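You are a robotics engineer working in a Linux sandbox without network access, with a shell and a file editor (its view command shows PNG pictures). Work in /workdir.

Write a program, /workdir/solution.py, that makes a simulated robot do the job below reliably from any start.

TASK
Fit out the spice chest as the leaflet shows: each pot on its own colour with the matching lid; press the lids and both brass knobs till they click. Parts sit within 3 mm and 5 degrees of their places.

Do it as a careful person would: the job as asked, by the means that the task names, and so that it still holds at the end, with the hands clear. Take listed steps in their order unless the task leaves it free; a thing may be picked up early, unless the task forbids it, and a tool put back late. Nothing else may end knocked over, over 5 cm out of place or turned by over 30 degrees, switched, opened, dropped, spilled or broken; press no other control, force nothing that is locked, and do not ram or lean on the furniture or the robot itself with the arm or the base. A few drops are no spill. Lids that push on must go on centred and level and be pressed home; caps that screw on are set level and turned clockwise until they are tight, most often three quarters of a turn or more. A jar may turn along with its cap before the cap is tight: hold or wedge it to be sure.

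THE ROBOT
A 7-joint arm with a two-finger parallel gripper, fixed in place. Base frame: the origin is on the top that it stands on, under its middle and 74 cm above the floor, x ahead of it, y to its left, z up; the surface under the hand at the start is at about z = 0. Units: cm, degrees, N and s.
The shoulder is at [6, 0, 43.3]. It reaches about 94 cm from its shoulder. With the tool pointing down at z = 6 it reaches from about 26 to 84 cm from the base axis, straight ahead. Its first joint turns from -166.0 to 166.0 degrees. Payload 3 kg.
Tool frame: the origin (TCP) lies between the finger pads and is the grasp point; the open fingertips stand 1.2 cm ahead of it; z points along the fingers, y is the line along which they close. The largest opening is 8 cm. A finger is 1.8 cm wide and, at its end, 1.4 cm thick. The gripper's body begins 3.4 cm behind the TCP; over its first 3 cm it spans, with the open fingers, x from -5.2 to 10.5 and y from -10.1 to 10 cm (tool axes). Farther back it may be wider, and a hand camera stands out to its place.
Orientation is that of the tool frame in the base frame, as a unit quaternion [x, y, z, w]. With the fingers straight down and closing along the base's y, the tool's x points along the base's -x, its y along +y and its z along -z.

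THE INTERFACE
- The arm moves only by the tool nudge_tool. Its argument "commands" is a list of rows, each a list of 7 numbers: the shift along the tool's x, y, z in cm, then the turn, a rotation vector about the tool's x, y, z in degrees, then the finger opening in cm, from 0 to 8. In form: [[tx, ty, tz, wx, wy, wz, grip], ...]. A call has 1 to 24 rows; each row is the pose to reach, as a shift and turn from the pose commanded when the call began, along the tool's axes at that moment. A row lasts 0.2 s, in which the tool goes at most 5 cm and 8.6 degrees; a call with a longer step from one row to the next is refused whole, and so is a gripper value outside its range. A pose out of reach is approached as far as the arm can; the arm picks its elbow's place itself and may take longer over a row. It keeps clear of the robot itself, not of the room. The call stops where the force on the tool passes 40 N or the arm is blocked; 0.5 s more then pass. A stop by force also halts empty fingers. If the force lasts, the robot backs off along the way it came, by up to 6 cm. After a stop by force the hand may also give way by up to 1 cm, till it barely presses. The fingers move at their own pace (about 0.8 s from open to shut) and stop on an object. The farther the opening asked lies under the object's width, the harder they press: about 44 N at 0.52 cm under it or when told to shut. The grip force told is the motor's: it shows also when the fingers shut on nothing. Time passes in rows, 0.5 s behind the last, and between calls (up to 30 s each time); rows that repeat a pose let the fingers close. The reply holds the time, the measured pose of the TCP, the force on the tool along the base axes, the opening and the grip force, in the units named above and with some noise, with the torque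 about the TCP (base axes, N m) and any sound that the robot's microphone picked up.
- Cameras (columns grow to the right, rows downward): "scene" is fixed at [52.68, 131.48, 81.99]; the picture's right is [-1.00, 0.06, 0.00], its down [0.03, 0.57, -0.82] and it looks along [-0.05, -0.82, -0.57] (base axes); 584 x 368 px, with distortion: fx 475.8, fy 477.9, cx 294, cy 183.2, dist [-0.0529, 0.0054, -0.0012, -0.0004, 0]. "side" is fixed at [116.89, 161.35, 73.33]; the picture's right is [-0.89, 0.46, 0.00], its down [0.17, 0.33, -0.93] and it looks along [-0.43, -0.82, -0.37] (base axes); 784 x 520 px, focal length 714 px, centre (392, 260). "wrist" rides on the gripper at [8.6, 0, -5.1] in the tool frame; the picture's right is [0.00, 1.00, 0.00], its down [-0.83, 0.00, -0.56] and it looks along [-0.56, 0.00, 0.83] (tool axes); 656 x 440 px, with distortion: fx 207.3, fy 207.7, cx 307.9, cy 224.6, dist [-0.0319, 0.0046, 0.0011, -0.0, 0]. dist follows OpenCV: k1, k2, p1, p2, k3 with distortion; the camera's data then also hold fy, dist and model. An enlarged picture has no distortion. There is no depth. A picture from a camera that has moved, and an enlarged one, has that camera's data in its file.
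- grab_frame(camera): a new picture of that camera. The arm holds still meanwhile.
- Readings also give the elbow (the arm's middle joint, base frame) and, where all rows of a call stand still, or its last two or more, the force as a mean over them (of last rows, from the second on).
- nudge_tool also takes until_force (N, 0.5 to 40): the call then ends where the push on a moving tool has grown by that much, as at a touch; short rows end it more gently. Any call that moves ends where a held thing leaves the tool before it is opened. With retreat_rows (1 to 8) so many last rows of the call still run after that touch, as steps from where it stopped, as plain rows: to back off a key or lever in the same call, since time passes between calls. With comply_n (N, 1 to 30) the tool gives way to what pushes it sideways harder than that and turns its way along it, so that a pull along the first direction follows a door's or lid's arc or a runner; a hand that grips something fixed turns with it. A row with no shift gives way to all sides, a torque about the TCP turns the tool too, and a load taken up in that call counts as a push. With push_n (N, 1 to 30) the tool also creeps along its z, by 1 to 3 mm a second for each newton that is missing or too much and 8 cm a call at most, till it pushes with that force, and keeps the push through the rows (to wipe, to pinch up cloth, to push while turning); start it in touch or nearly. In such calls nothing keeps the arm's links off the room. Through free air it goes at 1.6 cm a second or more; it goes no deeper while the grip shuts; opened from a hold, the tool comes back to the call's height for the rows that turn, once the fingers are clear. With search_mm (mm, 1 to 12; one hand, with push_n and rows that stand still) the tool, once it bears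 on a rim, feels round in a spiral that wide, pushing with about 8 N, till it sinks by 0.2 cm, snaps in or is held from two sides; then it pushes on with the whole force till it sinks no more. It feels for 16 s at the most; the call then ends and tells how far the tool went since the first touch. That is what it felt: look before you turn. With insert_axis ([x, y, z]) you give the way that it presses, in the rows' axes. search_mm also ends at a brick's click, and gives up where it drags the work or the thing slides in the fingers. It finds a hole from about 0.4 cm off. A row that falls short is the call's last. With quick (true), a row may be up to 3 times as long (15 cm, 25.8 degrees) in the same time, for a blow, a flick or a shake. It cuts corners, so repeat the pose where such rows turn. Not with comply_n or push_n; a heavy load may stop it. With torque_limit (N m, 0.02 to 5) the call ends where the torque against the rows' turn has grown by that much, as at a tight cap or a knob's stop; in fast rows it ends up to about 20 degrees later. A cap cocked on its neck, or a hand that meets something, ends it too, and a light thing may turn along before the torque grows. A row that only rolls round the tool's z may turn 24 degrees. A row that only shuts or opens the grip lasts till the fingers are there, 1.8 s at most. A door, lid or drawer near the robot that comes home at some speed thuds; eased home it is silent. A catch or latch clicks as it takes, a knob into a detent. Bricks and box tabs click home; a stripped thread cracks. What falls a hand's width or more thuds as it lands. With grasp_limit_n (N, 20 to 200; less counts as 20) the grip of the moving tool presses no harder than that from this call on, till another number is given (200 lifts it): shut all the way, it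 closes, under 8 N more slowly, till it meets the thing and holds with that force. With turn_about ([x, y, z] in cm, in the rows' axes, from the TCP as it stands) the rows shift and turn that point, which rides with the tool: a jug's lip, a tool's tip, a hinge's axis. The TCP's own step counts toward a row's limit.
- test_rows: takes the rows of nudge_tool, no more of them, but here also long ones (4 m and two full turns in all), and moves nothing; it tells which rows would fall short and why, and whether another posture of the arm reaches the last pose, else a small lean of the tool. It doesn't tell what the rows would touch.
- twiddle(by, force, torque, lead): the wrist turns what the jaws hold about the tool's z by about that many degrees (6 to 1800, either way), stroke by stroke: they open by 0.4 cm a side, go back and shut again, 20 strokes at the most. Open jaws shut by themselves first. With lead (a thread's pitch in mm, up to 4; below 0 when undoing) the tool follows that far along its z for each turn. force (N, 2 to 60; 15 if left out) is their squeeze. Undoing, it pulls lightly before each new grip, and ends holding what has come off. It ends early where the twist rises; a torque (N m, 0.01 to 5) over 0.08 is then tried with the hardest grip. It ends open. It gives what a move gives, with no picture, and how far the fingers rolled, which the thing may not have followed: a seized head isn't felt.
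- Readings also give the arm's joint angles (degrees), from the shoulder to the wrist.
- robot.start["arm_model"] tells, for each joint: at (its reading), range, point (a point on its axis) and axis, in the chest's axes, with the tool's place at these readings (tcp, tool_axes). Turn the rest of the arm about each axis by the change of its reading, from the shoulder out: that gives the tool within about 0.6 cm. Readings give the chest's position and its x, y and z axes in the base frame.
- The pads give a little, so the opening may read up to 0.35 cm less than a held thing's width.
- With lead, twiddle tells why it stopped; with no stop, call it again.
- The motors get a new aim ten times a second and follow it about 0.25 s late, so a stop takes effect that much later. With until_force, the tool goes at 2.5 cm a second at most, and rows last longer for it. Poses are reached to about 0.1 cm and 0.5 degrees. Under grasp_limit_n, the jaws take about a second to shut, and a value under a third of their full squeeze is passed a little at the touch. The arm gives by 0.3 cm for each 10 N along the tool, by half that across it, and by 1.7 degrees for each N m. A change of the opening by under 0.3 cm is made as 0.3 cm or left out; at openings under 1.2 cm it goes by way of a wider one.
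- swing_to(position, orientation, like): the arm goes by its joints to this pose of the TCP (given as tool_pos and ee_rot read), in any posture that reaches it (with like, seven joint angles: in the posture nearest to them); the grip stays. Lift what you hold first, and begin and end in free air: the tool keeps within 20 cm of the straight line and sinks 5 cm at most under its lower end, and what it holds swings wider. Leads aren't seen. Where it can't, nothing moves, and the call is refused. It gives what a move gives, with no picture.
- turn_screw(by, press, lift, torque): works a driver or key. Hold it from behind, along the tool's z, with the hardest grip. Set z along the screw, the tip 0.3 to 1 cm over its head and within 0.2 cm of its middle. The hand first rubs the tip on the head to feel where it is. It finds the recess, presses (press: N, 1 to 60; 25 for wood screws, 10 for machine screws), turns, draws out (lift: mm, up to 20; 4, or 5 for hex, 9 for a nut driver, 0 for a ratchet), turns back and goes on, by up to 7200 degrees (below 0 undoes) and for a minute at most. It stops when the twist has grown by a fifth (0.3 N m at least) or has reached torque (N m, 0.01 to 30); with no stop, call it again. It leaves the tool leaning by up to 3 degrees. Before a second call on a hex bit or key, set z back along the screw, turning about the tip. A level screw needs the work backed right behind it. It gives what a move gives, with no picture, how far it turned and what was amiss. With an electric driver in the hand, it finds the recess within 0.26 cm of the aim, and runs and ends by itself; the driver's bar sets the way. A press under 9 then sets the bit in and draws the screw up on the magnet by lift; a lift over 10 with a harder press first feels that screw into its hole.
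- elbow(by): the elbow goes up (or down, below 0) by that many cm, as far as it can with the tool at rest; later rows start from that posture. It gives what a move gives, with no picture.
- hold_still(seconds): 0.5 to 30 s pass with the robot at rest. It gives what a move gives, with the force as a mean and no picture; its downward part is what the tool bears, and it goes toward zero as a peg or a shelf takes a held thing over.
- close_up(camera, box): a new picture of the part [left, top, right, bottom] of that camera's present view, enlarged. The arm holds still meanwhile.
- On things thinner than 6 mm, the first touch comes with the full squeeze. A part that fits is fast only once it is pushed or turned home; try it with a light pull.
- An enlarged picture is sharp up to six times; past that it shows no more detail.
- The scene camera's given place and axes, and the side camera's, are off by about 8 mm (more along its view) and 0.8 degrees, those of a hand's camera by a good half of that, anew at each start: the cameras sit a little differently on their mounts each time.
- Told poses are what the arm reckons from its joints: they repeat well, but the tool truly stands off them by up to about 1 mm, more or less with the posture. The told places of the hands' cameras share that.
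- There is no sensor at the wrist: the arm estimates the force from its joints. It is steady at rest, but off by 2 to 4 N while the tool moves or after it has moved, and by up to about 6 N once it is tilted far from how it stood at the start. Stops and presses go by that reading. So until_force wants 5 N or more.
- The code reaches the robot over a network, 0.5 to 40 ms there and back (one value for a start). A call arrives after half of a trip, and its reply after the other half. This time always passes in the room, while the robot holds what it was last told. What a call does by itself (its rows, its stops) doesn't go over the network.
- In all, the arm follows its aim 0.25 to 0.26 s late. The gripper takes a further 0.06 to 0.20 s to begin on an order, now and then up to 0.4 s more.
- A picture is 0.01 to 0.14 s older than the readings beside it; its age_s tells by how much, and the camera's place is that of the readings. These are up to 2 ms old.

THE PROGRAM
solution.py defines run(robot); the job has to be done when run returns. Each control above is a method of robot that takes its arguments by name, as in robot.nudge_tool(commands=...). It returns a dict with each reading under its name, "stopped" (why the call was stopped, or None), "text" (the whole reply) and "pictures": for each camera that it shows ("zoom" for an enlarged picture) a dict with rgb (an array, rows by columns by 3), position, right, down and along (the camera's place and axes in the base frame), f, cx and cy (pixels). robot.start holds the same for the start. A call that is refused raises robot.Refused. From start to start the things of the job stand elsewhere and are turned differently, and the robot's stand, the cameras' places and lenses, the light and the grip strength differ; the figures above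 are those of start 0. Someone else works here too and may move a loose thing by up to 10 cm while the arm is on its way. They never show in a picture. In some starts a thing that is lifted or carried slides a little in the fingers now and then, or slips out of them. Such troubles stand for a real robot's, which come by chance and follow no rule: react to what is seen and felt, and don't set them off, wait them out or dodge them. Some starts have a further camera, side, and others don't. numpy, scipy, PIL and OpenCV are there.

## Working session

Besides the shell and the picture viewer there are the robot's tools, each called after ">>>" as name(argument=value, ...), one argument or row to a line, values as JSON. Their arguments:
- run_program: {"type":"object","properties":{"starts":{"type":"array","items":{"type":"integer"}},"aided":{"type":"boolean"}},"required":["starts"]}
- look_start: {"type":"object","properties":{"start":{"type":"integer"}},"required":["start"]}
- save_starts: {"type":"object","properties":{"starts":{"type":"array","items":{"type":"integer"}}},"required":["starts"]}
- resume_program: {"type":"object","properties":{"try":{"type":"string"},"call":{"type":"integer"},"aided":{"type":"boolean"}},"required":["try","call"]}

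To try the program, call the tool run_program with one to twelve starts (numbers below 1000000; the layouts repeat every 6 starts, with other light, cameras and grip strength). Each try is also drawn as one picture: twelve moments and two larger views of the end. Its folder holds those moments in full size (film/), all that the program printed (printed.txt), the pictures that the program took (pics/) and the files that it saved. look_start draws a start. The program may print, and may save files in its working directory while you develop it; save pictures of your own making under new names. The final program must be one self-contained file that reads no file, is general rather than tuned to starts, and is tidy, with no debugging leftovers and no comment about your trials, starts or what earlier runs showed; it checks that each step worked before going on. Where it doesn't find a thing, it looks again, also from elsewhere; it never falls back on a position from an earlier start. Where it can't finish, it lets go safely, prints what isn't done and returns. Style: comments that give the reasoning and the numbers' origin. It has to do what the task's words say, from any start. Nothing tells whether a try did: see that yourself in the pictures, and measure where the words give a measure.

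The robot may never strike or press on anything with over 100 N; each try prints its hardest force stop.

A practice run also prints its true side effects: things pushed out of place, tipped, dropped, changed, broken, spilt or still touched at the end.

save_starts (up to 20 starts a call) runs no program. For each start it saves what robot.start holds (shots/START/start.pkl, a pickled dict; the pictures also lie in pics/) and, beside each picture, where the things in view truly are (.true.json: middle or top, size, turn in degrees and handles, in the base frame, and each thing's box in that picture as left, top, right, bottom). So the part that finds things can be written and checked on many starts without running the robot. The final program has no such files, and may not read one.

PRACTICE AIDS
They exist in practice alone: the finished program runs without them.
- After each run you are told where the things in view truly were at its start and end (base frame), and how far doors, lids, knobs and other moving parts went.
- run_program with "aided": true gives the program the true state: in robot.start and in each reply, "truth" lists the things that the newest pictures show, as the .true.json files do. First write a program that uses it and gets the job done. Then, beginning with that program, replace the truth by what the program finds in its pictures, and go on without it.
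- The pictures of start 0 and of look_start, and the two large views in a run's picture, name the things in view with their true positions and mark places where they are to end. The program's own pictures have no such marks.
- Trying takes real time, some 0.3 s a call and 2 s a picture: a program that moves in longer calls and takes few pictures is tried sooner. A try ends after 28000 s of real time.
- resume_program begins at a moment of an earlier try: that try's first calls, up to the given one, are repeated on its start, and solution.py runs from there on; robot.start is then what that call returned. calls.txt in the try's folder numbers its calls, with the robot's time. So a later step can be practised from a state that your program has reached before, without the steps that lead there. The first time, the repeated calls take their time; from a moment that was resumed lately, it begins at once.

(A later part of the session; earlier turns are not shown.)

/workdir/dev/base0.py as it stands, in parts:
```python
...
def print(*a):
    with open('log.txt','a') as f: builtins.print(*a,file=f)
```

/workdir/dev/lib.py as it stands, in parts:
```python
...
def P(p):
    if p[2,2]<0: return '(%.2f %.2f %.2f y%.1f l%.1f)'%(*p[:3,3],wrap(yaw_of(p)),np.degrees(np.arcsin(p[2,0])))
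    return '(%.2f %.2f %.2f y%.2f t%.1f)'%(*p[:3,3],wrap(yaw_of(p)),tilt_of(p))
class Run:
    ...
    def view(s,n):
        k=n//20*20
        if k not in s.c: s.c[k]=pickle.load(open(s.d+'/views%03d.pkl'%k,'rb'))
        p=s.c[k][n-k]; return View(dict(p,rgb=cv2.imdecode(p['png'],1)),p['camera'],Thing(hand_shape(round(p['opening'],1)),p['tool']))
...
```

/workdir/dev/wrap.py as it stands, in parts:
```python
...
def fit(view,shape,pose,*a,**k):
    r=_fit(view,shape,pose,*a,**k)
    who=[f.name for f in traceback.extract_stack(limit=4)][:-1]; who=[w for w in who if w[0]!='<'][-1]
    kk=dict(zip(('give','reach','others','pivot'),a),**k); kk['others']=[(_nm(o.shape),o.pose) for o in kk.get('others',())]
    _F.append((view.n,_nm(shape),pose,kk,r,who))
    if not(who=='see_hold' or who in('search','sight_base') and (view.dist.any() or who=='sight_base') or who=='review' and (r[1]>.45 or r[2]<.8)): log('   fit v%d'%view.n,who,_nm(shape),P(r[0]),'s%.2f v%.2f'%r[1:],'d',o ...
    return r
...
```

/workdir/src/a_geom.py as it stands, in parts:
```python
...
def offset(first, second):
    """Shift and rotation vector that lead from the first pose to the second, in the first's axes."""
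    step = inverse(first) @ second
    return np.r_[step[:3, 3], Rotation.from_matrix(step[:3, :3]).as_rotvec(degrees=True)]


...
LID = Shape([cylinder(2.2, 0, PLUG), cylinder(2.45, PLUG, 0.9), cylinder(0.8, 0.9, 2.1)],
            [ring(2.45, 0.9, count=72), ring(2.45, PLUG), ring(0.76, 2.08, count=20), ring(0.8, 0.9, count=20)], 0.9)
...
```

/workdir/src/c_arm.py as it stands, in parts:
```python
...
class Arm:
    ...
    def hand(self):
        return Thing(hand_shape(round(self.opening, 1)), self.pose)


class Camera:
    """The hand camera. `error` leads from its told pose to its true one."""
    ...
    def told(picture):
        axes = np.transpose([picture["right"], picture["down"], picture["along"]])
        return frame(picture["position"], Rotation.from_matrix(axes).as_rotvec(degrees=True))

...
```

View /workdir/pics/a.png

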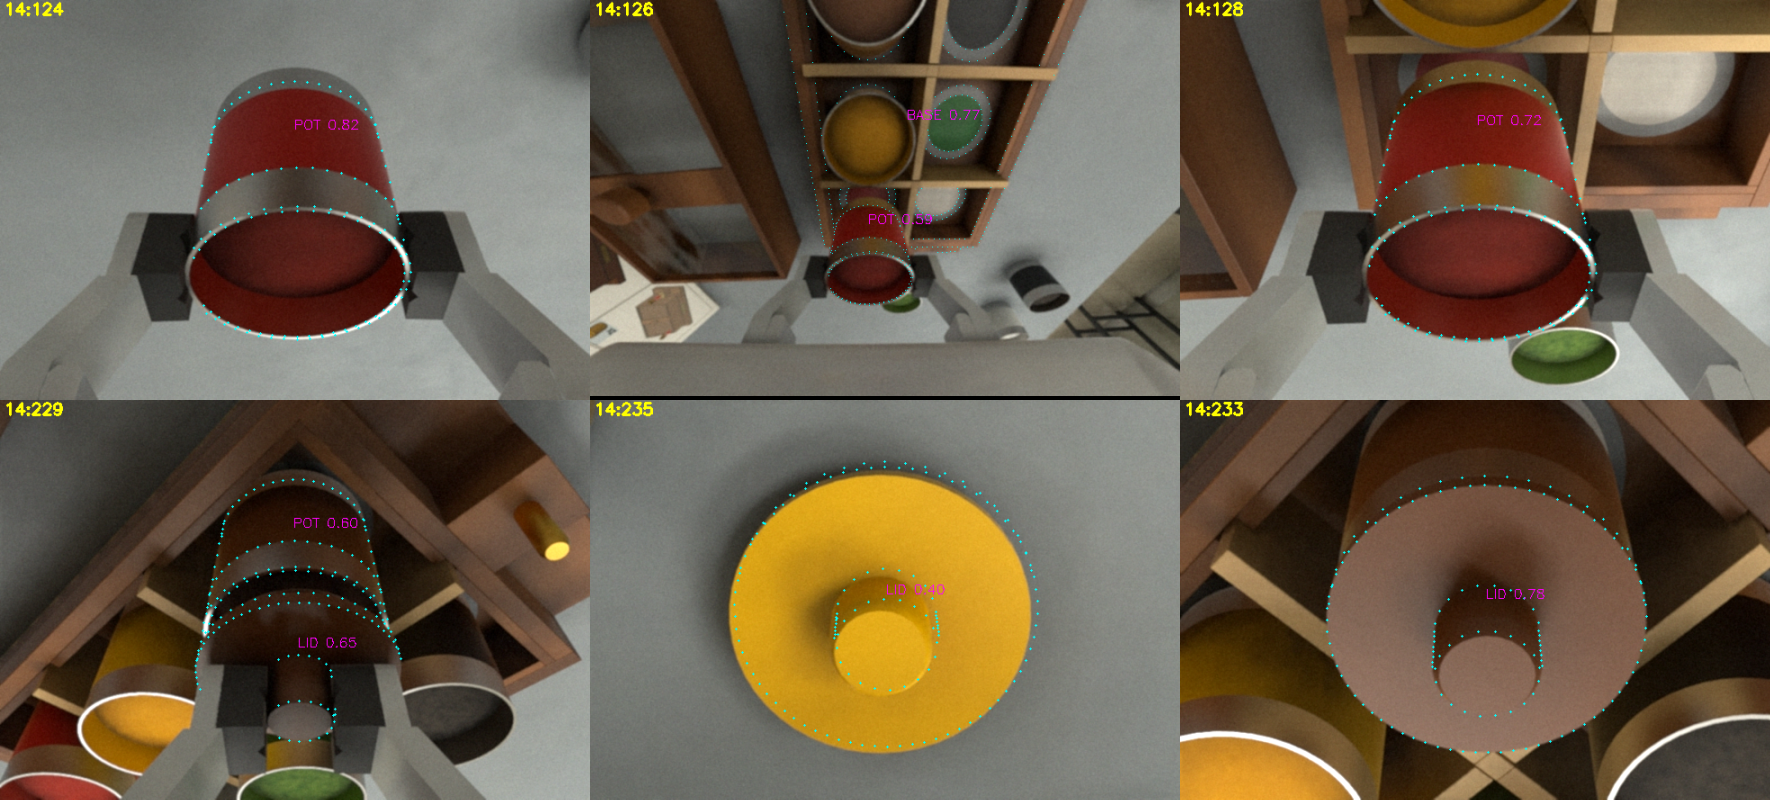

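```bash
cd /workdir && ./lg 14 texts.txt | grep -A14 '^#610' | grep -E 'joint a|reach' ; ./lg 14 | grep -n heard | cut -c1-140; ./lg 1 | sed -n '/PLAN second short/,/LEDGE/p' | grep -E 'HOLD|MISS|BASE|nudge [789] ' | sed 's/ F .*//; s/ d \[.*//' | cut -c1-100; cat > dev/q.py <<'E'
from lib import *
R=Run(14)
for f in R.F:
    if f[5]=='locate' and f[1]=='LID' and f[2][2,3]<1:
        v=R.view(f[0]); p=f[2]
        for i in range(2): p,s,_=fit(v,LID,p,(1,1,.5,.1,.1,1))
        print(f[0],P(p),'%.2f'%s,v.picture['age_s'],offset(v.hand.pose,Camera.told(v.picture))[:3])
E
python3 dev/q.py
```

```text
joint angles: [1.4, 31.3, 0.0, 166.0, 2.6, 17.8, -1.4]
out of reach, approached as far as the arm can: row 11 (row 11: the arm would meet the robot's body; short by 0.6 cm and 0.0 degrees)
780:  #539 nudge 11 {'until_force': 25} (46.83 13.95 8.58 y83.4 l-1.1) F [0.5, 0.2, -0.8] M [0.07, -0.14, -0.17] op 1.48 39.7 t 537.2  row 1
848:  #599 nudge 10 {'until_force': 25} (51.94 18.10 8.68 y23.7 l10.2) F [-6.6, -4.2, 23.0] M [-0.12, -0.27, -0.11] op 1.48 40.2 t 620.8   {
HOLD [ 0.06 -0.07  0.16  0.   -0.67  0.06] s0.83 (20.70 -33.38 0.65 y2.58 t0.9) v80
HOLD [-0.07  0.03 -0.19  0.    0.99  0.01] s0.88 (20.59 -33.32 7.86 y2.59 t0.2) v81
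HOLD [ 0.03  0.11  0.02 -0.   -0.12 -0.05] s0.82 (43.50 -20.40 8.63 y91.16 t0.3) v82
   fit v82 locate BASE (40.37 -20.51 -0.06 y1.27 t0.0) s0.84 v0.85
  #160 nudge 7  (43.64 -17.85 8.56 y91.3 l-0.2)
HOLD [-0.02 -0.    0.07 -0.   -0.54  0.11] s0.82 (43.64 -20.44 5.61 y91.43 t0.5) v83
   fit v83 locate BASE (40.37 -20.55 -0.06 y1.31 t0.0) s0.85 v0.77
MISS 0.051 [-0.07  0.02 -3.67  0.    0.5  -0.12]
  #163 nudge 8  (43.65 -17.86 8.41 y91.3 l0.2)
HOLD [ 0.07  0.    0.03 -0.   -0.8   0.04] s0.81 (43.65 -20.39 5.51 y91.47 t1.0) v84
   fit v84 locate BASE (40.39 -20.55 -0.07 y1.31 t0.0) s0.85 v0.76
MISS 0.088 [-0.14  0.03 -3.58  0.16  0.97 -0.16]
  #166 nudge 7  (43.65 -17.84 8.34 y91.3 l0.9)
HOLD [ 0.05 -0.03  0.08 -0.   -0.79 -0.05] s0.81 (43.67 -20.36 5.55 y91.41 t1.0) v85
   fit v85 locate BASE (40.39 -20.52 -0.05 y1.29 t0.0) s0.84 v0.77
MISS 0.095 [-0.15  0.02 -3.6  -0.09  1.03 -0.12]
  #169 nudge 8  (43.64 -17.87 8.29 y91.3 l2.0)
HOLD [ 0.06  0.02  0.06  0.   -1.35  0.1 ] s0.74 (43.64 -20.38 5.61 y91.51 t1.3) v86
   fit v86 locate BASE (40.39 -20.54 -0.06 y1.31 t0.0) s0.84 v0.77
MISS 0.090 [-0.16 -0.01 -3.66 -0.11  1.25 -0.19]
  #172 nudge 8  (43.70 -17.92 8.12 y91.3 l3.2)
HOLD [ 0.07  0.02  0.11 -0.01 -1.55 -0.  ] s0.66 (43.68 -20.41 5.60 y91.50 t1.7) v87
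   fit v87 locate BASE (40.38 -20.53 -0.06 y1.32 t0.0) s0.85 v0.77
MISS 0.094 [-0.15  0.05 -3.65 -0.12  1.67 -0.18]
  #174 nudge 8 {'until_force': 9} (43.70 -17.90 7.25 y91.3 l3.2)
HOLD [ 0.07 -0.01  0.12 -0.   -1.51  0.  ] s0.61 (43.69 -20.33 4.85 y91.51 t3.2) v88
224 (31.94 25.91 -0.05 y0.00 t0.0) 0.80 0.02 [ 8.38  0.   -4.79]
225 (31.95 25.89 -0.08 y0.03 t0.0) 0.76 0.033 [ 8.38 -0.01 -4.79]
235 (27.76 -6.88 -0.35 y-0.00 t0.0) 0.48 0.015 [ 8.41 -0.06 -4.81]
239 (27.69 -6.83 -0.31 y-0.00 t0.0) 0.39 0.037 [ 8.41 -0.07 -4.81]
243 (27.62 -6.88 0.21 y-0.00 t0.0) 0.55 0.044 [ 8.38 -0.07 -4.83]
247 (27.76 -6.90 -0.02 y-0.00 t0.0) 0.85 0.027 [ 8.42 -0.05 -4.76]
248 (27.81 -6.91 -0.37 y-0.00 t0.0) 0.60 0.016 [ 8.41 -0.06 -4.81]
260 (19.36 0.26 0.01 y-0.00 t0.0) 0.87 0.04 [ 8.41 -0.03 -4.84]
261 (19.34 0.23 0.02 y-0.00 t0.0) 0.88 0.04 [ 8.41 -0.06 -4.85]
```

```bash
cd /workdir && ls && wc -l src/*.py dev/*.py && cat src/a_geom.py
```

```text
__pycache__
build.sh
dev
lg
mont.py
pics
runs
shots
sm
solution.py
src
start0
tr.py
  302 src/a_geom.py
  223 src/b_vision.py
  149 src/c_arm.py
  170 src/d_scene.py
  235 src/e_job.py
   66 dev/base0.py
   22 dev/e1.py
   15 dev/e2.py
   29 dev/e3.py
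   24 dev/lib.py
   10 dev/m1.py
   33 dev/m2.py
    6 dev/m3.py
   10 dev/m4.py
   13 dev/m5.py
   26 dev/m6.py
   14 dev/m7.py
   26 dev/m8.py
   52 dev/mlib.py
   30 dev/plantest.py
    7 dev/q.py
    8 dev/q2.py
   13 dev/show.py
   27 dev/t1.py
   49 dev/wrap.py
   18 dev/x1.py
 1577 total
"""Fits out the spice chest in the leaflet's order: dividers, pots, lids, cover, brass knobs.

Each thing is known by its shape. The same shape is matched to the edges in the hand camera's
pictures (on the table, in the fingers and in the chest) and keeps the hand clear of it.
Units are cm, degrees and N. A pose is a 4 x 4 matrix in the base frame.
"""
from functools import lru_cache
from typing import NamedTuple

import cv2
import numpy as np
from scipy.optimize import least_squares, linear_sum_assignment
from scipy.spatial.transform import Rotation

# ---------------------------------------------------------------------------------- geometry

UP = np.array([0.0, 0.0, 1.0])
norm = np.linalg.norm


def frame(shift=(0, 0, 0), turn=(0, 0, 0)):
    """The pose with this origin and this rotation vector."""
    pose = np.eye(4)
    pose[:3, :3] = cv2.Rodrigues(np.radians(np.array(turn, float)))[0]
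    pose[:3, 3] = shift
    return pose


def upright(x, y, z=0.0, yaw=0.0):
    return frame((x, y, z), (0, 0, yaw))


def hand_pose(point, yaw, lean=0.0):
    """The tool pointing down, its camera looking towards `yaw`; a lean lifts the camera's side."""
    return frame(point, (0, 0, yaw)) @ frame(turn=(0, 180 + lean, 0))


def raised(pose, by):
    return frame((0, 0, by)) @ pose


def inverse(pose):
    return np.linalg.inv(pose)


def apply(pose, points):
    return np.asarray(points, float) @ pose[:3, :3].T + pose[:3, 3]


def offset(first, second):
    """Shift and rotation vector that lead from the first pose to the second, in the first's axes."""
    step = inverse(first) @ second
    return np.r_[step[:3, 3], Rotation.from_matrix(step[:3, :3]).as_rotvec(degrees=True)]


def wrap(angle, period=360.0):
    return (angle + period / 2) % period - period / 2


def heading(vector):
    return np.degrees(np.arctan2(vector[1], vector[0]))


def toward(angle):
    return np.array([np.cos(np.radians(angle)), np.sin(np.radians(angle)), 0.0])


def yaw_of(pose):
    """Heading of a pose, taken from its y axis, which stays level when the hand leans."""
    return heading(pose[:3, 1]) - 90


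def tilt_of(pose):
    return np.degrees(np.arccos(np.clip(pose[2, 2], -1, 1)))


def apart(first, second):
    """Level distance between two poses."""
    return norm(first[:2, 3] - second[:2, 3])


def spaced(low, high, step):
    return np.linspace(low, high, int(np.ceil((high - low) / step)) + 1)


# ------------------------------------------------------------------------------------ shapes

class Solid:
    """A box or an upright cylinder, given by its extents along the axes of `pose`."""

    def __init__(self, x, y, z, is_round=False, pose=np.eye(4)):
        low, high = np.sort([x, y, z], axis=1).T
        self.half = (high - low) / 2
        self.pose = pose @ frame((low + high) / 2)
        self.back = inverse(self.pose)
        self.is_round = is_round

    def distance(self, points):
        local = apply(self.back, points)
        over = np.abs(local) - self.half
        if self.is_round:
            over = np.c_[norm(local[:, :2], axis=1) - self.half[0], over[:, 2]]
        return norm(np.maximum(over, 0), axis=1) + np.minimum(over.max(axis=1), 0)

    def hides(self, points, eye, grown):
        """Which sight lines pass through the solid, grown by that much on all sides."""
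        start, half = apply(self.back, eye), self.half + grown
        ray = apply(self.back, points) - start + 1e-9
        ends = np.stack([(-half - start) / ray, (half - start) / ray])
        enter, leave = ends.min(axis=0).max(axis=1), ends.max(axis=0).min(axis=1)
        if self.is_round:
            square, along = (ray[:, :2] ** 2).sum(axis=1), ray[:, :2] @ start[:2]
            root = np.sqrt(np.maximum(along ** 2 - square * (start[:2] @ start[:2] - half[0] ** 2), 0))
            enter = np.maximum(enter, (-along - root) / square)
            leave = np.minimum(leave, (-along + root) / square)
        return (enter > 0) & (enter < np.minimum(leave, 1))

    def skin(self, step):
        """Points all over the surface."""
        grid = np.stack(np.meshgrid(*[spaced(-h, h, step) for h in self.half]), -1).reshape(-1, 3)
        grid = grid[np.isclose(np.abs(grid), self.half).any(axis=1)]
        if self.is_round:
            grid[:, :2] /= np.maximum(norm(grid[:, :2], axis=1) / self.half[0], 1)[:, None]
        return apply(self.pose, grid)


def block(half_x, half_y, low, high):
    return Solid((-half_x, half_x), (-half_y, half_y), (low, high))


def cylinder(radius, low, high, x=0.0, y=0.0):
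    return Solid((x - radius, x + radius), (y - radius, y + radius), (low, high), is_round=True)


def line(start, end, step=0.5):
    """An edge, as rows of a point and the edge's direction there."""
    start, span = np.array(start, float), np.subtract(end, start)
    count = max(3, int(norm(span) / step))
    points = start + span * ((np.arange(count) + 1) / (count + 1))[:, None]
    return np.c_[points, np.tile(span / norm(span), (count, 1))]


def chain(corners, z, step=0.5):
    return np.vstack([line((*a, z), (*b, z), step) for a, b in zip(corners, corners[1:])])


def rectangle(left, right, near, far, z, step=0.5):
    return chain([(left, near), (right, near), (right, far), (left, far), (left, near)], z, step)


def ring(radius, z, x=0.0, y=0.0, count=48):
    angle = np.arange(count) * 2 * np.pi / count
    cos, sin = np.cos(angle), np.sin(angle)
    return np.c_[x + radius * cos, y + radius * sin, np.full(count, z), -sin, cos, np.zeros(count)]


def moved(pose, edges):
    return np.c_[apply(pose, edges[:, :3]), edges[:, 3:] @ pose[:3, :3].T]


class Shape:
    """A thing's solids and edges, about the middle of its foot.

    The edges at height `key` are its plainest outline from above. It looks the same after a
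    turn by `period`; 0 stands for a round thing. Where the outline tells little from afar, `patch`
    gives a mix of red, green and blue, points where that is strong and points where it is weak.
    """

    def __init__(self, solids, edges=(), key=0.0, period=0, grain=0.8, patch=None):
        self.solids, self.key, self.period, self.patch = solids, key, period, patch
        self.edges = np.vstack([np.empty((0, 6)), *edges])
        self.skin = np.vstack([solid.skin(grain) for solid in solids])
        self.height = self.skin[:, 2].max()
        self.radius = norm(self.skin[:, :2], axis=1).max()

    def distance(self, pose, points):
        local = apply(inverse(pose), points)
        return np.min([solid.distance(local) for solid in self.solids], axis=0)

    def hides(self, pose, points, eye, grown):
        points, eye = apply(inverse(pose), points), apply(inverse(pose), eye)
        return np.any([solid.hides(points, eye, grown) for solid in self.solids], axis=0)

    def outline(self, pose, eye):
        """The edges that show from `eye`, with the cylinders' sides, in the base frame."""
        edges, local = [self.edges], apply(inverse(pose), eye)
        for solid in self.solids:
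            middle, (radius, _, half) = solid.pose[:3, 3], solid.half
            away = norm((local - middle)[:2])
            # From nearly overhead a cylinder's sides shrink to nothing.
            if solid.is_round and half > 0.4 and away > radius + 0.25 * abs(local[2]):
                for sign in (-1, 1):
                    angle = heading(local - middle) + sign * np.degrees(np.arccos(radius / away))
                    side = middle + radius * toward(angle)
                    edges.append(line(side - half * UP, side + half * UP, half / 4))
        edges = moved(pose, np.vstack(edges))
        return edges[~self.hides(pose, edges[:, :3], eye, -0.02)]


def nearest(shape, pose, other):
    """Of the poses in which the shape looks the same, the one that is turned most like the other."""
    turn = yaw_of(other) - yaw_of(pose)
    return pose @ upright(0, 0, 0, turn - wrap(turn, shape.period) if shape.period else turn)


class Thing:
    """A shape at a pose; the pose is None while it isn't known."""

    def __init__(self, shape, pose=None, name=""):
        self.shape, self.pose, self.name = shape, pose, name

    @property
    def skin(self):
        return apply(self.pose, self.shape.skin)

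    def distance(self, points):
        return self.shape.distance(self.pose, points)


# The kit's sizes were measured in enlarged pictures that were rectified to the parts' faces.
SIDES = (-1, 1)
PITCH = 6.5                                   # from one compartment to the next
SPOTS = [(x * PITCH, y * PITCH / 2) for x in (-1, 0, 1) for y in SIDES]
FLOOR, WALL_TOP, PIN_TOP = 2.0, 4.2, 6.0      # heights in the base
PIN_X = 12.5                                  # the two pins, either side of the base's middle
RACK_FLOOR = 0.5                              # the dividers wait at this height
POT_HEIGHT, PLUG = 5.0, 0.6                   # a lid's plug goes that deep into its pot
TAB = 0.4                                     # thickness of the cover's tabs, on which the knobs sit


def base_shape():
    solids = [block(13.8, 7.35, 0, FLOOR)]
    edges = [rectangle(-10.6, 10.6, -7.35, 7.35, WALL_TOP), rectangle(-9.5, 9.5, -6.25, 6.25, WALL_TOP)]
    edges += [ring(radius, FLOOR + 0.02, x, y, 32) for x, y in SPOTS for radius in (2.0, 2.6)]
    for s in SIDES:
        solids += [Solid((9.5 * s, 10.6 * s), (-7.35, 7.35), (0, WALL_TOP)),
                   Solid((-10.6, 10.6), (6.25 * s, 7.35 * s), (0, WALL_TOP)),
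                   Solid((10.0 * s, 13.8 * s), (-1.3, 1.3), (0, WALL_TOP)),
                   cylinder(0.35, WALL_TOP, PIN_TOP, PIN_X * s)]
        edges += [chain([(10.6 * s, -w), (13.8 * s, -w), (13.8 * s, w), (10.6 * s, w)], z, step)
                  for w, z, step in ((1.3, WALL_TOP, 0.25), (7.35, FLOOR, 0.5))]
    return Shape(solids, edges, WALL_TOP, 180)


def divider_shape(*tops):
    """A board 0.5 thick and 3.2 high; `tops` are the stretches of its top between the notches."""
    half = tops[-1][1]
    edges = [line((a, y, 3.2), (b, y, 3.2), 0.25) for a, b in tops for y in (-0.25, 0.25)]
    edges += [line((x, -0.2, 3.2), (x, 0.2, 3.2), 0.06) for top in tops for x in top]
    edges += [line((half * s, y, 0), (half * s, y, 3.2)) for s in SIDES for y in (-0.25, 0.25)]
    edges += [line((half * s, -0.2, 0), (half * s, 0.2, 0), 0.06) for s in SIDES]
    return Shape([block(half, 0.25, 0, 3.2)], edges, 3.2, 180)


def cover_shape():
    solids = [block(1.4, 7.35, 5.0, 5.4), cylinder(1.1, 5.4, 7.7)]
    edges = [rectangle(-10.6, 10.6, -7.35, 7.35, 5.4)]
    for s in SIDES:
        solids += [Solid((1.4 * s, 10.6 * s), (-7.35, 7.35), (0, 5.4)),
                   Solid((10.6 * s, 13.8 * s), (-1.3, 1.3), (0, TAB))]
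        edges += [rectangle(1.4 * s, 10.1 * s, -6.85, 6.85, 5.4), ring(0.5, TAB, PIN_X * s, count=8),
                  chain([(10.6 * s, -1.3), (13.8 * s, -1.3), (13.8 * s, 1.3), (10.6 * s, 1.3)], TAB)]
    return Shape(solids, edges, 5.4, 180)


def leaflet_shape():
    """A sheet of 42 x 31 that leans back by 30 degrees, with its dark "from above" panel."""
    sheet = frame(turn=(60, 0, 0))
    edges = [rectangle(-21, 21, 0, 30.9, 0, 0.7), rectangle(6.3, 19.1, 1.45, 8.5, 0, 0.4)]
    solids = [Solid((-21, 21), (0, 30.9), (-0.5, 0), pose=sheet), Solid((-21, 21), (4, 18), (0, 5))]
    panel, paper = (moved(sheet, rectangle(6.3 - d, 19.1 + d, 1.45 - d, 8.5 + d, 0, 2.5))[:, :3] for d in (-0.8, 0.6))
    return Shape(solids, [moved(sheet, edge) for edge in edges], 0.0, 360, 3, ((0, -0.5, -0.5), panel, paper))


@lru_cache(maxsize=None)
def hand_shape(opening):
    """The hand in the tool frame: body, wrist, the box on its back, the camera, the fingers."""
    solids = [block(2.0, 10.1, -6, -3.4), block(2.4, 10.3, -11.5, -6), cylinder(4.6, -24, -11),
              block(2.6, 9.2, -14.5, -11.5), Solid((-5.25, -2.4), (-1.7, 1.7), (-8.3, -4.4)),
              Solid((-1.3, 1.3), (-1.3, 1.3), (-1.3, 1.3), pose=frame((9.2, 0, -6.7), (0, -34, 0))),
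              Solid((-3, 3), (-0.6, 0.6), (-0.5, 0.5), pose=frame((5.6, 0, -8.4), (0, -21, 0)))]
    for s in SIDES:
        pad = s * opening / 2
        solids += [Solid((-0.9, 0.9), (pad, pad + 1.4 * s), (-0.6, 1.2)),
                   Solid((-1.0, 1.0), (pad + 0.8 * s, pad + 2.0 * s), (-1.5, -0.6)),
                   Solid((-1.1, 1.1), (pad + 1.2 * s, pad + 2.6 * s), (-3.4, -1.5))]
    return Shape(solids)


BASE, COVER, LEAFLET = base_shape(), cover_shape(), leaflet_shape()
LONG = divider_shape((-9.85, -3.55), (-2.95, 2.95), (3.55, 9.85))
SHORT = divider_shape((-6.6, 6.6))
POT = Shape([cylinder(2.4, 0, POT_HEIGHT)],
            [ring(2.4, POT_HEIGHT), ring(2.28, POT_HEIGHT), ring(2.4, 4.0), ring(2.4, 0.9)], POT_HEIGHT)
LID = Shape([cylinder(2.2, 0, PLUG), cylinder(2.45, PLUG, 0.9), cylinder(0.8, 0.9, 2.1)],
            [ring(2.45, 0.9, count=72), ring(2.45, PLUG), ring(0.76, 2.08, count=20), ring(0.8, 0.9, count=20)], 0.9)
KNOB = Shape([cylinder(0.9, 0, 1.7), cylinder(0.7, 1.7, 1.9)],
             [ring(0.9, 0, count=32), ring(0.9, 1.7, count=32), ring(0.7, 1.9, count=32)], 1.7,
             patch=((0.5, 0.5, -1), ring(0.45, 1, count=6)[:, :3], ring(2.2, 1, count=16)[:, :3]))
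# The robot's stand: a round foot, the plate that overhangs the table, the arm's foot and a post.
STAND = Shape([cylinder(12.5, 0, 6.5), Solid((-19, 14.5), (-12.8, 21), (6.5, 10)),
               cylinder(7.2, 10, 43, 6), cylinder(3, 10, 120, -13, 17)], grain=10)
```

```bash
cd /workdir && cat src/b_vision.py
```

```text
# ------------------------------------------------------------------------------------ vision

class Lens:
    """The projection of a picture, with the camera's pose (axes: right, down, along)."""

    def __init__(self, picture, camera):
        self.camera = camera
        self.size = np.array(picture["rgb"].shape[1::-1])
        self.focal = np.array([picture["f"], picture.get("fy", picture["f"])])
        self.centre = np.array([picture["cx"], picture["cy"]]) - 0.5
        self.dist = np.array(picture.get("dist", np.zeros(5)), float)

    @property
    def eye(self):
        return self.camera[:3, 3]

    def project(self, points):
        local = apply(inverse(self.camera), points)
        depth = np.maximum(local[..., 2], 0.4 * norm(local[..., :2], axis=-1) + 1e-6)
        x, y = local[..., 0] / depth, local[..., 1] / depth
        k1, k2, p1, p2, k3 = self.dist
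        r = x * x + y * y
        gain = 1 + r * (k1 + r * (k2 + r * k3))
        bent = [x * gain + 2 * p1 * x * y + p2 * (r + 2 * x * x), y * gain + p1 * (r + 2 * y * y) + 2 * p2 * x * y]
        return np.stack(bent, -1) * self.focal + self.centre

    def frames(self, pixels):
        return ((pixels > 3) & (pixels < self.size - 4)).all(axis=-1)


class View(Lens):
    """One picture of the hand camera; `hand` is the hand as it stood in it."""

    def __init__(self, picture, camera, hand):
        super().__init__(picture, camera)
        self.picture, self.hand = picture, hand
        self.rgb = picture["rgb"].astype(np.float32)
        # Taken against the brightness round it, an edge is as strong in the shade as in the light.
        smooth = cv2.GaussianBlur(self.rgb, (0, 0), 0.7) + 25
        self.tones = np.log(smooth)
        self.slopes = [slope / cv2.GaussianBlur(smooth, (0, 0), 7) for slope in slopes(smooth)]
        # Most of a picture is plain, so its median slope is the camera's grain.
        self.grain = 0.006 + 1.5 * np.median(norm(self.slopes[0][::4, ::4], axis=2))

    def shows(self, points, others=()):
        """Which points lie in the picture, hidden neither by the hand nor by the other things."""
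        shown = self.frames(self.project(points)) & ~self.hand.shape.hides(self.hand.pose, points, self.eye, 0.05)
        for other in others:
            shown &= ~other.shape.hides(other.pose, points, self.eye, -0.02)
        return shown

    def colours(self, points):
        return sample(self.rgb, self.project(points)[None])[0]

    def normals(self, edges):
        """Where edges lie in the picture, and the unit vectors across them."""
        pixels = self.project(edges[..., :3])
        along = self.project(edges[..., :3] + 0.01 * edges[..., 3:]) - pixels
        return pixels, along[..., ::-1] * (1, -1) / (norm(along, axis=-1, keepdims=True) + 1e-12)

    def crossings(self, pixels, normals, width):
        """The picture's edges up to `width` pixels along each normal: distances and weights (0 to 1)."""
        steps = np.arange(-np.ceil(width) - 1, np.ceil(width) + 1.1, 0.5)
        places = pixels[:, None] + normals[:, None] * steps[:, None]
        sideways = (normals[:, ::-1] * (1, -1))[:, None]
        dx, dy = (sum(sample(slope, places + k * sideways, cv2.INTER_CUBIC) for k in (-1.2, 0, 1.2)) / 3
                  for slope in self.slopes)
        nx, ny = normals[:, :1, None], normals[:, 1:, None]
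        across, along = norm(dx * nx + dy * ny, axis=2), norm(dx * ny - dy * nx, axis=2)[:, 1:-1]
        before, here, after = across[:, :-2], across[:, 1:-1], across[:, 2:]
        peak = (here > before) & (here >= after)
        vertex = 0.25 * (before - after) / np.minimum(before - 2 * here + after, -1e-9)
        return steps[1:-1] + peak * vertex, peak * here ** 2 / (here ** 2 + 4 * along ** 2 + self.grain ** 2)


def slopes(image):
    return [cv2.Sobel(image, cv2.CV_32F, dx, 1 - dx) / 8 for dx in (1, 0)]


def sample(image, pixels, method=cv2.INTER_LINEAR):
    return cv2.remap(image, pixels.astype(np.float32), None, method, borderMode=cv2.BORDER_REPLICATE)


# How far a fit may shift and turn a thing about its own axes (standard deviations).
STANDING = (3, 3, 0.001, 0.001, 0.001, 10)
NEARLY_STANDING = (1, 1, 0.1, 0.3, 0.3, 3)
NEARLY_LEVEL = (1, 1, 0.03, 0.001, 0.001, 3)
FREE = (1, 1, 0.5, 5, 5, 5)


def fit(view, shape, pose, give=STANDING, reach=0.5, others=(), pivot=None):
    """Draws a shape's outline onto the picture's edges, from up to `reach` cm off.

    `give` holds for the axes of `pivot`, else for the shape's own. Returns the pose, the share
    of the outline that met an edge, and the share of the outline that was in view.
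    """
    pivot = pose @ frame((0, 0, shape.key)) if pivot is None else pivot
    local, change, stiffness = inverse(pivot) @ pose, np.zeros(6), np.diag(1 / np.square(give))
    for width in (reach, reach / 3):
        edges = shape.outline(pose, view.eye)
        shown = view.shows(edges[:, :3], others)
        if shown.sum() < 12:
            return pose, 0.0, 0.0
        edges = edges[shown]
        points = edges[:, :3]
        pixels, normals = view.normals(edges)
        rates = np.stack([((view.project(points + 0.01 * axis) - pixels) * normals).sum(axis=1) / 0.01
                          for axis in pivot[:3, :3].T], axis=1)
        scale = np.median(norm(rates, axis=1))
        rates = np.c_[rates, np.radians(np.cross(apply(inverse(pivot), points) - change[:3], rates))]
        sharp = 0.6 + 0.015 * scale                    # the blur, and 0.15 mm of error in the sizes
        wide = max(width * scale, 3 * sharp)
        distances, weights = view.crossings(pixels, normals, wide)
        step = np.zeros(6)
        # Each point is drawn to all edges near it, ever more narrowly; points with none drop out.
        for spread in np.geomspace(wide / 2, sharp, 8).tolist() + [sharp] * 3:
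            pull = weights * np.exp(-0.5 * ((distances - (rates @ step)[:, None]) / spread) ** 2)
            total = pull.sum(axis=1) + 1e-9
            weighted = rates.T * total / (total + 0.3) / (2 * spread) ** 2
            step = np.linalg.solve(weighted @ rates + stiffness,
                                   weighted @ ((pull * distances).sum(axis=1) / total) - stiffness @ change)
        change = change + step
        pose = pivot @ frame(change[:3], change[3:]) @ local
    return pose, pull.max(axis=1).mean(), shown.mean()


def by_edges(view, shape, middle, span, foot):
    """Rows of (match, x, y, yaw) where the picture has edges like the shape's key outline.

    The picture is laid onto the level plane of that outline, where it has its true size
    wherever it stands. Edge directions are compared as doubled angles, so it doesn't matter
    which side is the brighter.
    """
    cell = 0.3 if shape.radius > 12 else 0.2
    rim = int(shape.radius / cell) + 2
    plane = level_grid(middle, int(span / cell) + rim, cell, foot + shape.key)
    pixels = view.project(plane)
    dx, dy = slopes(sample(view.tones, pixels))
    weight = view.frames(pixels) / ((dx * dx + dy * dy).sum(axis=2) + np.float32(2 * view.grain) ** 2)
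    fields = [cv2.GaussianBlur(part.sum(axis=2) * weight, (0, 0), 0.8) for part in (dx * dx - dy * dy, 2 * dx * dy)]
    key = shape.edges[np.abs(shape.edges[:, 2] - shape.key) < 0.01]
    found = []
    for yaw in np.arange(0, shape.period or 1, 2.5):
        x, y, _, tx, ty, _ = moved(upright(0, 0, 0, yaw), key).T
        match = 0
        for field, values in zip(fields, (ty * ty - tx * tx, -2 * tx * ty)):
            kernel = np.zeros((2 * rim + 1, 2 * rim + 1), np.float32)
            np.add.at(kernel, (np.rint(y / cell).astype(int) + rim, np.rint(x / cell).astype(int) + rim), values)
            match = match + cv2.matchTemplate(field, kernel, cv2.TM_CCORR) / len(key)
        rows, columns = np.nonzero((match == cv2.dilate(match, np.ones((7, 7)))) & (match > 0.12))
        found += [(match[r, c], *plane[r + rim, c + rim, :2], yaw) for r, c in zip(rows, columns)]
    return found


def by_patch(view, shape, middle, span, foot):
    """Rows of (contrast, x, y, yaw) where the shape's patch stands out from even surroundings."""
    mix, inside, outside = shape.patch
    tone, centre, cell = view.tones @ np.float32(mix), inside.mean(axis=0), min(0.8, shape.radius / 4)
    places = level_grid(middle, int(span / cell), cell, foot + centre[2])
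    pixels = view.project(places)
    # Only places with the right tone are worth trying; OpenCV takes up to 32767 rows of them.
    places = places[view.frames(pixels) & (sample(tone, pixels) > np.quantile(tone, 0.3) + 0.15)]
    places = places[::len(places) // 32000 + 1]
    found = []
    for yaw in np.arange(0, shape.period or 1, 5) if len(places) else ():
        turn = upright(0, 0, 0, yaw)
        inner, outer = (sample(tone, view.project(places[:, None] + apply(turn, points - centre)))
                        for points in (inside, outside))
        contrast = inner.mean(axis=1) - inner.std(axis=1) - outer.mean(axis=1) - outer.std(axis=1)
        found += [(contrast[i], *(places[i] - apply(turn, centre))[:2], yaw) for i in np.flatnonzero(contrast > 0.15)]
    return found


def level_grid(middle, count, cell, z):
    axis = np.arange(-count, count + 1) * cell
    return np.stack(np.broadcast_arrays(middle[0] + axis, middle[1] + axis[:, None], z), -1)


def guesses(view, shape, middle, span, foot, count, others=()):
    """The likeliest upright poses of a shape within `span` of `middle`."""
    found = sorted((by_patch if shape.patch else by_edges)(view, shape, middle, span, foot), reverse=True)
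    if found and others and not shape.period:
        # A round outline is some known thing's if the sight line through it ends on that thing.
        sights = np.c_[np.array(found)[:, 1:3], np.full(len(found), shape.key)] - view.eye
        ends = view.eye - sights * view.eye[2] / sights[:, 2:]
        taken = np.any([other.shape.hides(other.pose, ends, view.eye, 0) for other in others], axis=0)
        found = [row for row, is_taken in zip(found, taken) if not is_taken]
    poses = [upright(x, y, foot, yaw) for _, x, y, yaw in found[:15 * count]]
    if not shape.patch:
        # The rest of the outline tells the thing from others that share some of its lines.
        poses.sort(key=lambda pose: -likeness(view, shape, pose))
    kept = []
    for pose in poses:
        if all(apart(pose, other) > 1.2 or abs(wrap(yaw_of(pose) - yaw_of(other), shape.period or 1)) > 8
               for other in kept):
            kept.append(pose)
        if len(kept) == count:
            break
    return kept


def likeness(view, shape, pose):
    """A quick measure of how much of the outline has an edge within a few pixels."""
    pixels, normals = view.normals(shape.outline(pose, view.eye)[::3])
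    inside = view.frames(pixels)
    return (view.crossings(pixels, normals, 2)[1].max(axis=1) ** 2 * inside).sum() / max(inside.sum(), 0.6 * len(inside))


def slide_to_end(view, shape, pose):
    """Slides a divider along itself till its nearer end lies where the plain wood of its top stops.

    Its ends are too short to count in a fit, and edges of whatever lies below would pass for
    them. Going outward along the top, though, the first strong edge is the end.
    """
    sign = np.sign(apply(inverse(pose), view.eye)[0])
    shifts = sign * np.arange(-1.5, 1.5, 0.01)
    points = apply(pose, np.outer(shifts + sign * shape.solids[0].half[0], (1, 0, 0)) + shape.key * UP)
    colours = cv2.GaussianBlur(sum(view.colours(points + y * pose[:3, 1]) for y in (-0.1, -0.05, 0, 0.05, 0.1))[None], (0, 0), 3)[0]
    slope = norm(np.gradient(colours, axis=0), axis=1) * view.shows(points)
    peaks = (slope >= np.roll(slope, 1)) & (slope > np.roll(slope, -1)) & (slope > 0.008 * norm(colours[:50].mean(axis=0)))
    return pose @ frame((shifts[peaks.argmax()], 0, 0)) if peaks.any() else pose
```

```bash
cd /workdir && cat src/c_arm.py
```

```text
# --------------------------------------------------------------------------------------- arm

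class Trouble(Exception):
    """A step didn't work out."""


class Arm:
    """The robot's controls, in terms of poses."""

    def __init__(self, robot):
        self.robot = robot
        model, chest = robot.start["arm_model"], np.array(robot.start["chest position"])
        self.zero, self.limits = np.array(model["at"]), np.array(model["range"])
        self.points = np.array(model["point"]) + chest
        self.axes = model["axis"] / norm(model["axis"], axis=1, keepdims=True)
        self.tcp = frame(model["tcp"] + chest,
                         Rotation.from_matrix(np.transpose(model["tool_axes"])).as_rotvec(degrees=True))
        self.shoulder = self.points[0] * (1, 1, 0)
        self.note(robot.start)
        self.grip = min(self.opening, 8.0)

    def note(self, reply, aim=None):
        """Keeps a reply's readings, and the commanded pose from which the next rows count."""
        self.pose = frame(reply["tool_pos"], Rotation.from_quat(reply["ee_rot"]).as_rotvec(degrees=True))
        self.joints, self.force = np.array(reply["joint angles"]), np.array(reply["force"])
        self.opening = reply["opening"]
        self.aim = self.pose if aim is None or reply["stopped"] else aim
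        return reply

    def forward(self, joints):
        """The tool's pose at these joint angles, with a point on each joint's axis and the axes."""
        link, points, axes = np.eye(4), [], []
        for point, axis, angle in zip(self.points, self.axes, joints - self.zero):
            points.append(apply(link, point))
            axes.append(link[:3, :3] @ axis)
            turn = frame(turn=axis * angle)
            turn[:3, 3] = point - turn[:3, :3] @ point
            link = link @ turn
        return link @ self.tcp, np.array(points), np.array(axes)

    def posture(self, pose):
        """Joint angles for a pose with the elbow up, or None where it is out of comfortable reach."""
        bearing = heading(pose[:3, 3] - self.shoulder)
        low, high = self.limits[:, 0] + 3, self.limits[:, 1] - 3
        low[3] = 32                            # the elbow is straight at 27, and near that it can't steer
        middle = self.limits[6].mean()
        joints = np.array([bearing, 20, 0, 120, 0, 40, middle + wrap(bearing - yaw_of(pose) - middle)])
        ease = np.array([1, 1, 0.2, 1, 1, 1, 1])           # the third joint would tip the elbow sideways
        for _ in range(40):
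            tool, points, axes = self.forward(joints)
            # A turn counts as the arc that it makes at the wrist's distance, 20 cm.
            miss = np.r_[pose[:3, 3] - tool[:3, 3], 20 * tool[:3, :3] @ np.radians(offset(tool, pose)[3:])]
            if norm(miss) < 0.02:
                return joints
            rates = np.r_[np.cross(axes, tool[:3, 3] - points).T, 20 * axes.T] * ease
            step = np.degrees(rates.T @ np.linalg.solve(rates @ rates.T + np.eye(6), miss)) * ease
            joints = np.clip(joints + step * min(1, 20 / np.abs(step).max()), low, high)
        return None

    def swing(self, pose):
        joints = self.posture(pose)
        if joints is None:
            raise Trouble("it is out of reach")
        reply = self.robot.swing_to(position=pose[:3, 3].tolist(), like=joints.tolist(),
                                    orientation=Rotation.from_matrix(pose[:3, :3]).as_quat().tolist())
        return self.note(reply, pose)

    def rows(self, poses):
        return [[*offset(self.aim, pose).tolist(), float(self.grip)] for pose in poses]

    def move(self, *corners, pace=3.0, **options):
        """Goes through the poses in straight lines, by `pace` cm a row at most, till a call is stopped."""
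        path = []
        for start, end in zip((self.aim, *corners), corners):
            step = offset(start, end)
            count = int(max(norm(step[:3]) / pace, norm(step[3:]) / 7)) + 1
            path += [start @ frame(step[:3] * k / count, step[3:] * k / count) for k in range(1, count + 1)]
        for first in range(0, len(path), 24):
            poses = path[first:first + 24]
            reply = self.note(self.robot.nudge_tool(commands=self.rows(poses), **options), poses[-1])
            if reply["stopped"]:
                break
        return reply

    def set_grip(self, grip, **options):
        self.grip = grip
        return self.move(self.aim, **options)

    @property
    def hand(self):
        return Thing(hand_shape(round(self.opening, 1)), self.pose)


class Camera:
    """The hand camera. `error` leads from its told pose to its true one."""

    def __init__(self, arm):
        self.arm, self.error = arm, np.eye(4)
        self.whole = arm.robot.start["pictures"]["wrist"]
        self.mount = inverse(arm.pose) @ self.told(self.whole)

    @staticmethod
    def told(picture):
        axes = np.transpose([picture["right"], picture["down"], picture["along"]])
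        return frame(picture["position"], Rotation.from_matrix(axes).as_rotvec(degrees=True))

    def look(self, *things):
        """A new picture, enlarged to the things if any are given."""
        lens = Lens(self.whole, self.arm.pose @ self.mount @ self.error)
        box = None
        if things:
            pixels = lens.project(np.vstack([thing.skin for thing in things]))
            low, high = pixels.min(axis=0), pixels.max(axis=0)
            # Past six times an enlarged picture gains no detail.
            half = max(1.4 * ((high - low) / lens.size).max(), 1 / 6) * lens.size / 2
            if half[0] < 0.4 * lens.size[0]:
                middle = np.clip((low + high) / 2, half, lens.size - half)
                box = np.r_[middle - half, middle + half].astype(int).tolist()
        robot = self.arm.robot
        reply = robot.close_up(camera="wrist", box=box) if box else robot.grab_frame(camera="wrist")
        picture = reply["pictures"]["zoom" if box else "wrist"]
        return View(picture, self.told(picture) @ self.error, self.arm.hand)

    def calibrate(self, sightings):
        """Finds the error that makes all views agree on one level base, and returns the base's pose.

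        Each sighting is a view and the pose that the base seemed to have in it.
        """
        points, start = BASE.edges[::12, :3], sightings[0][1]

        def base(values):
            return upright(*start[:2, 3], 0, yaw_of(start)) @ upright(*values[6:])

        def misses(values):
            # The camera sits within some 0.5 cm and 0.5 degrees of its told place, the table at z = 0.
            rows = [0.05 * values[:6], values[8:9] * 2]
            for view, seeming in sightings:
                seen = apply(inverse(view.camera) @ seeming, points)
                due = apply(inverse(self.told(view.picture) @ frame(values[:3], values[3:6])) @ base(values), points)
                rows.append((seen / norm(seen, axis=1, keepdims=True) * norm(due, axis=1, keepdims=True) - due).ravel())
            return np.concatenate(rows)

        result = least_squares(misses, np.zeros(10), loss="soft_l1", f_scale=0.05)
        if result.fun.std() > 0.08:
            raise Trouble("the views of the base don't agree")
        self.error = frame(result.x[:3], result.x[3:6])
        return base(result.x)
```

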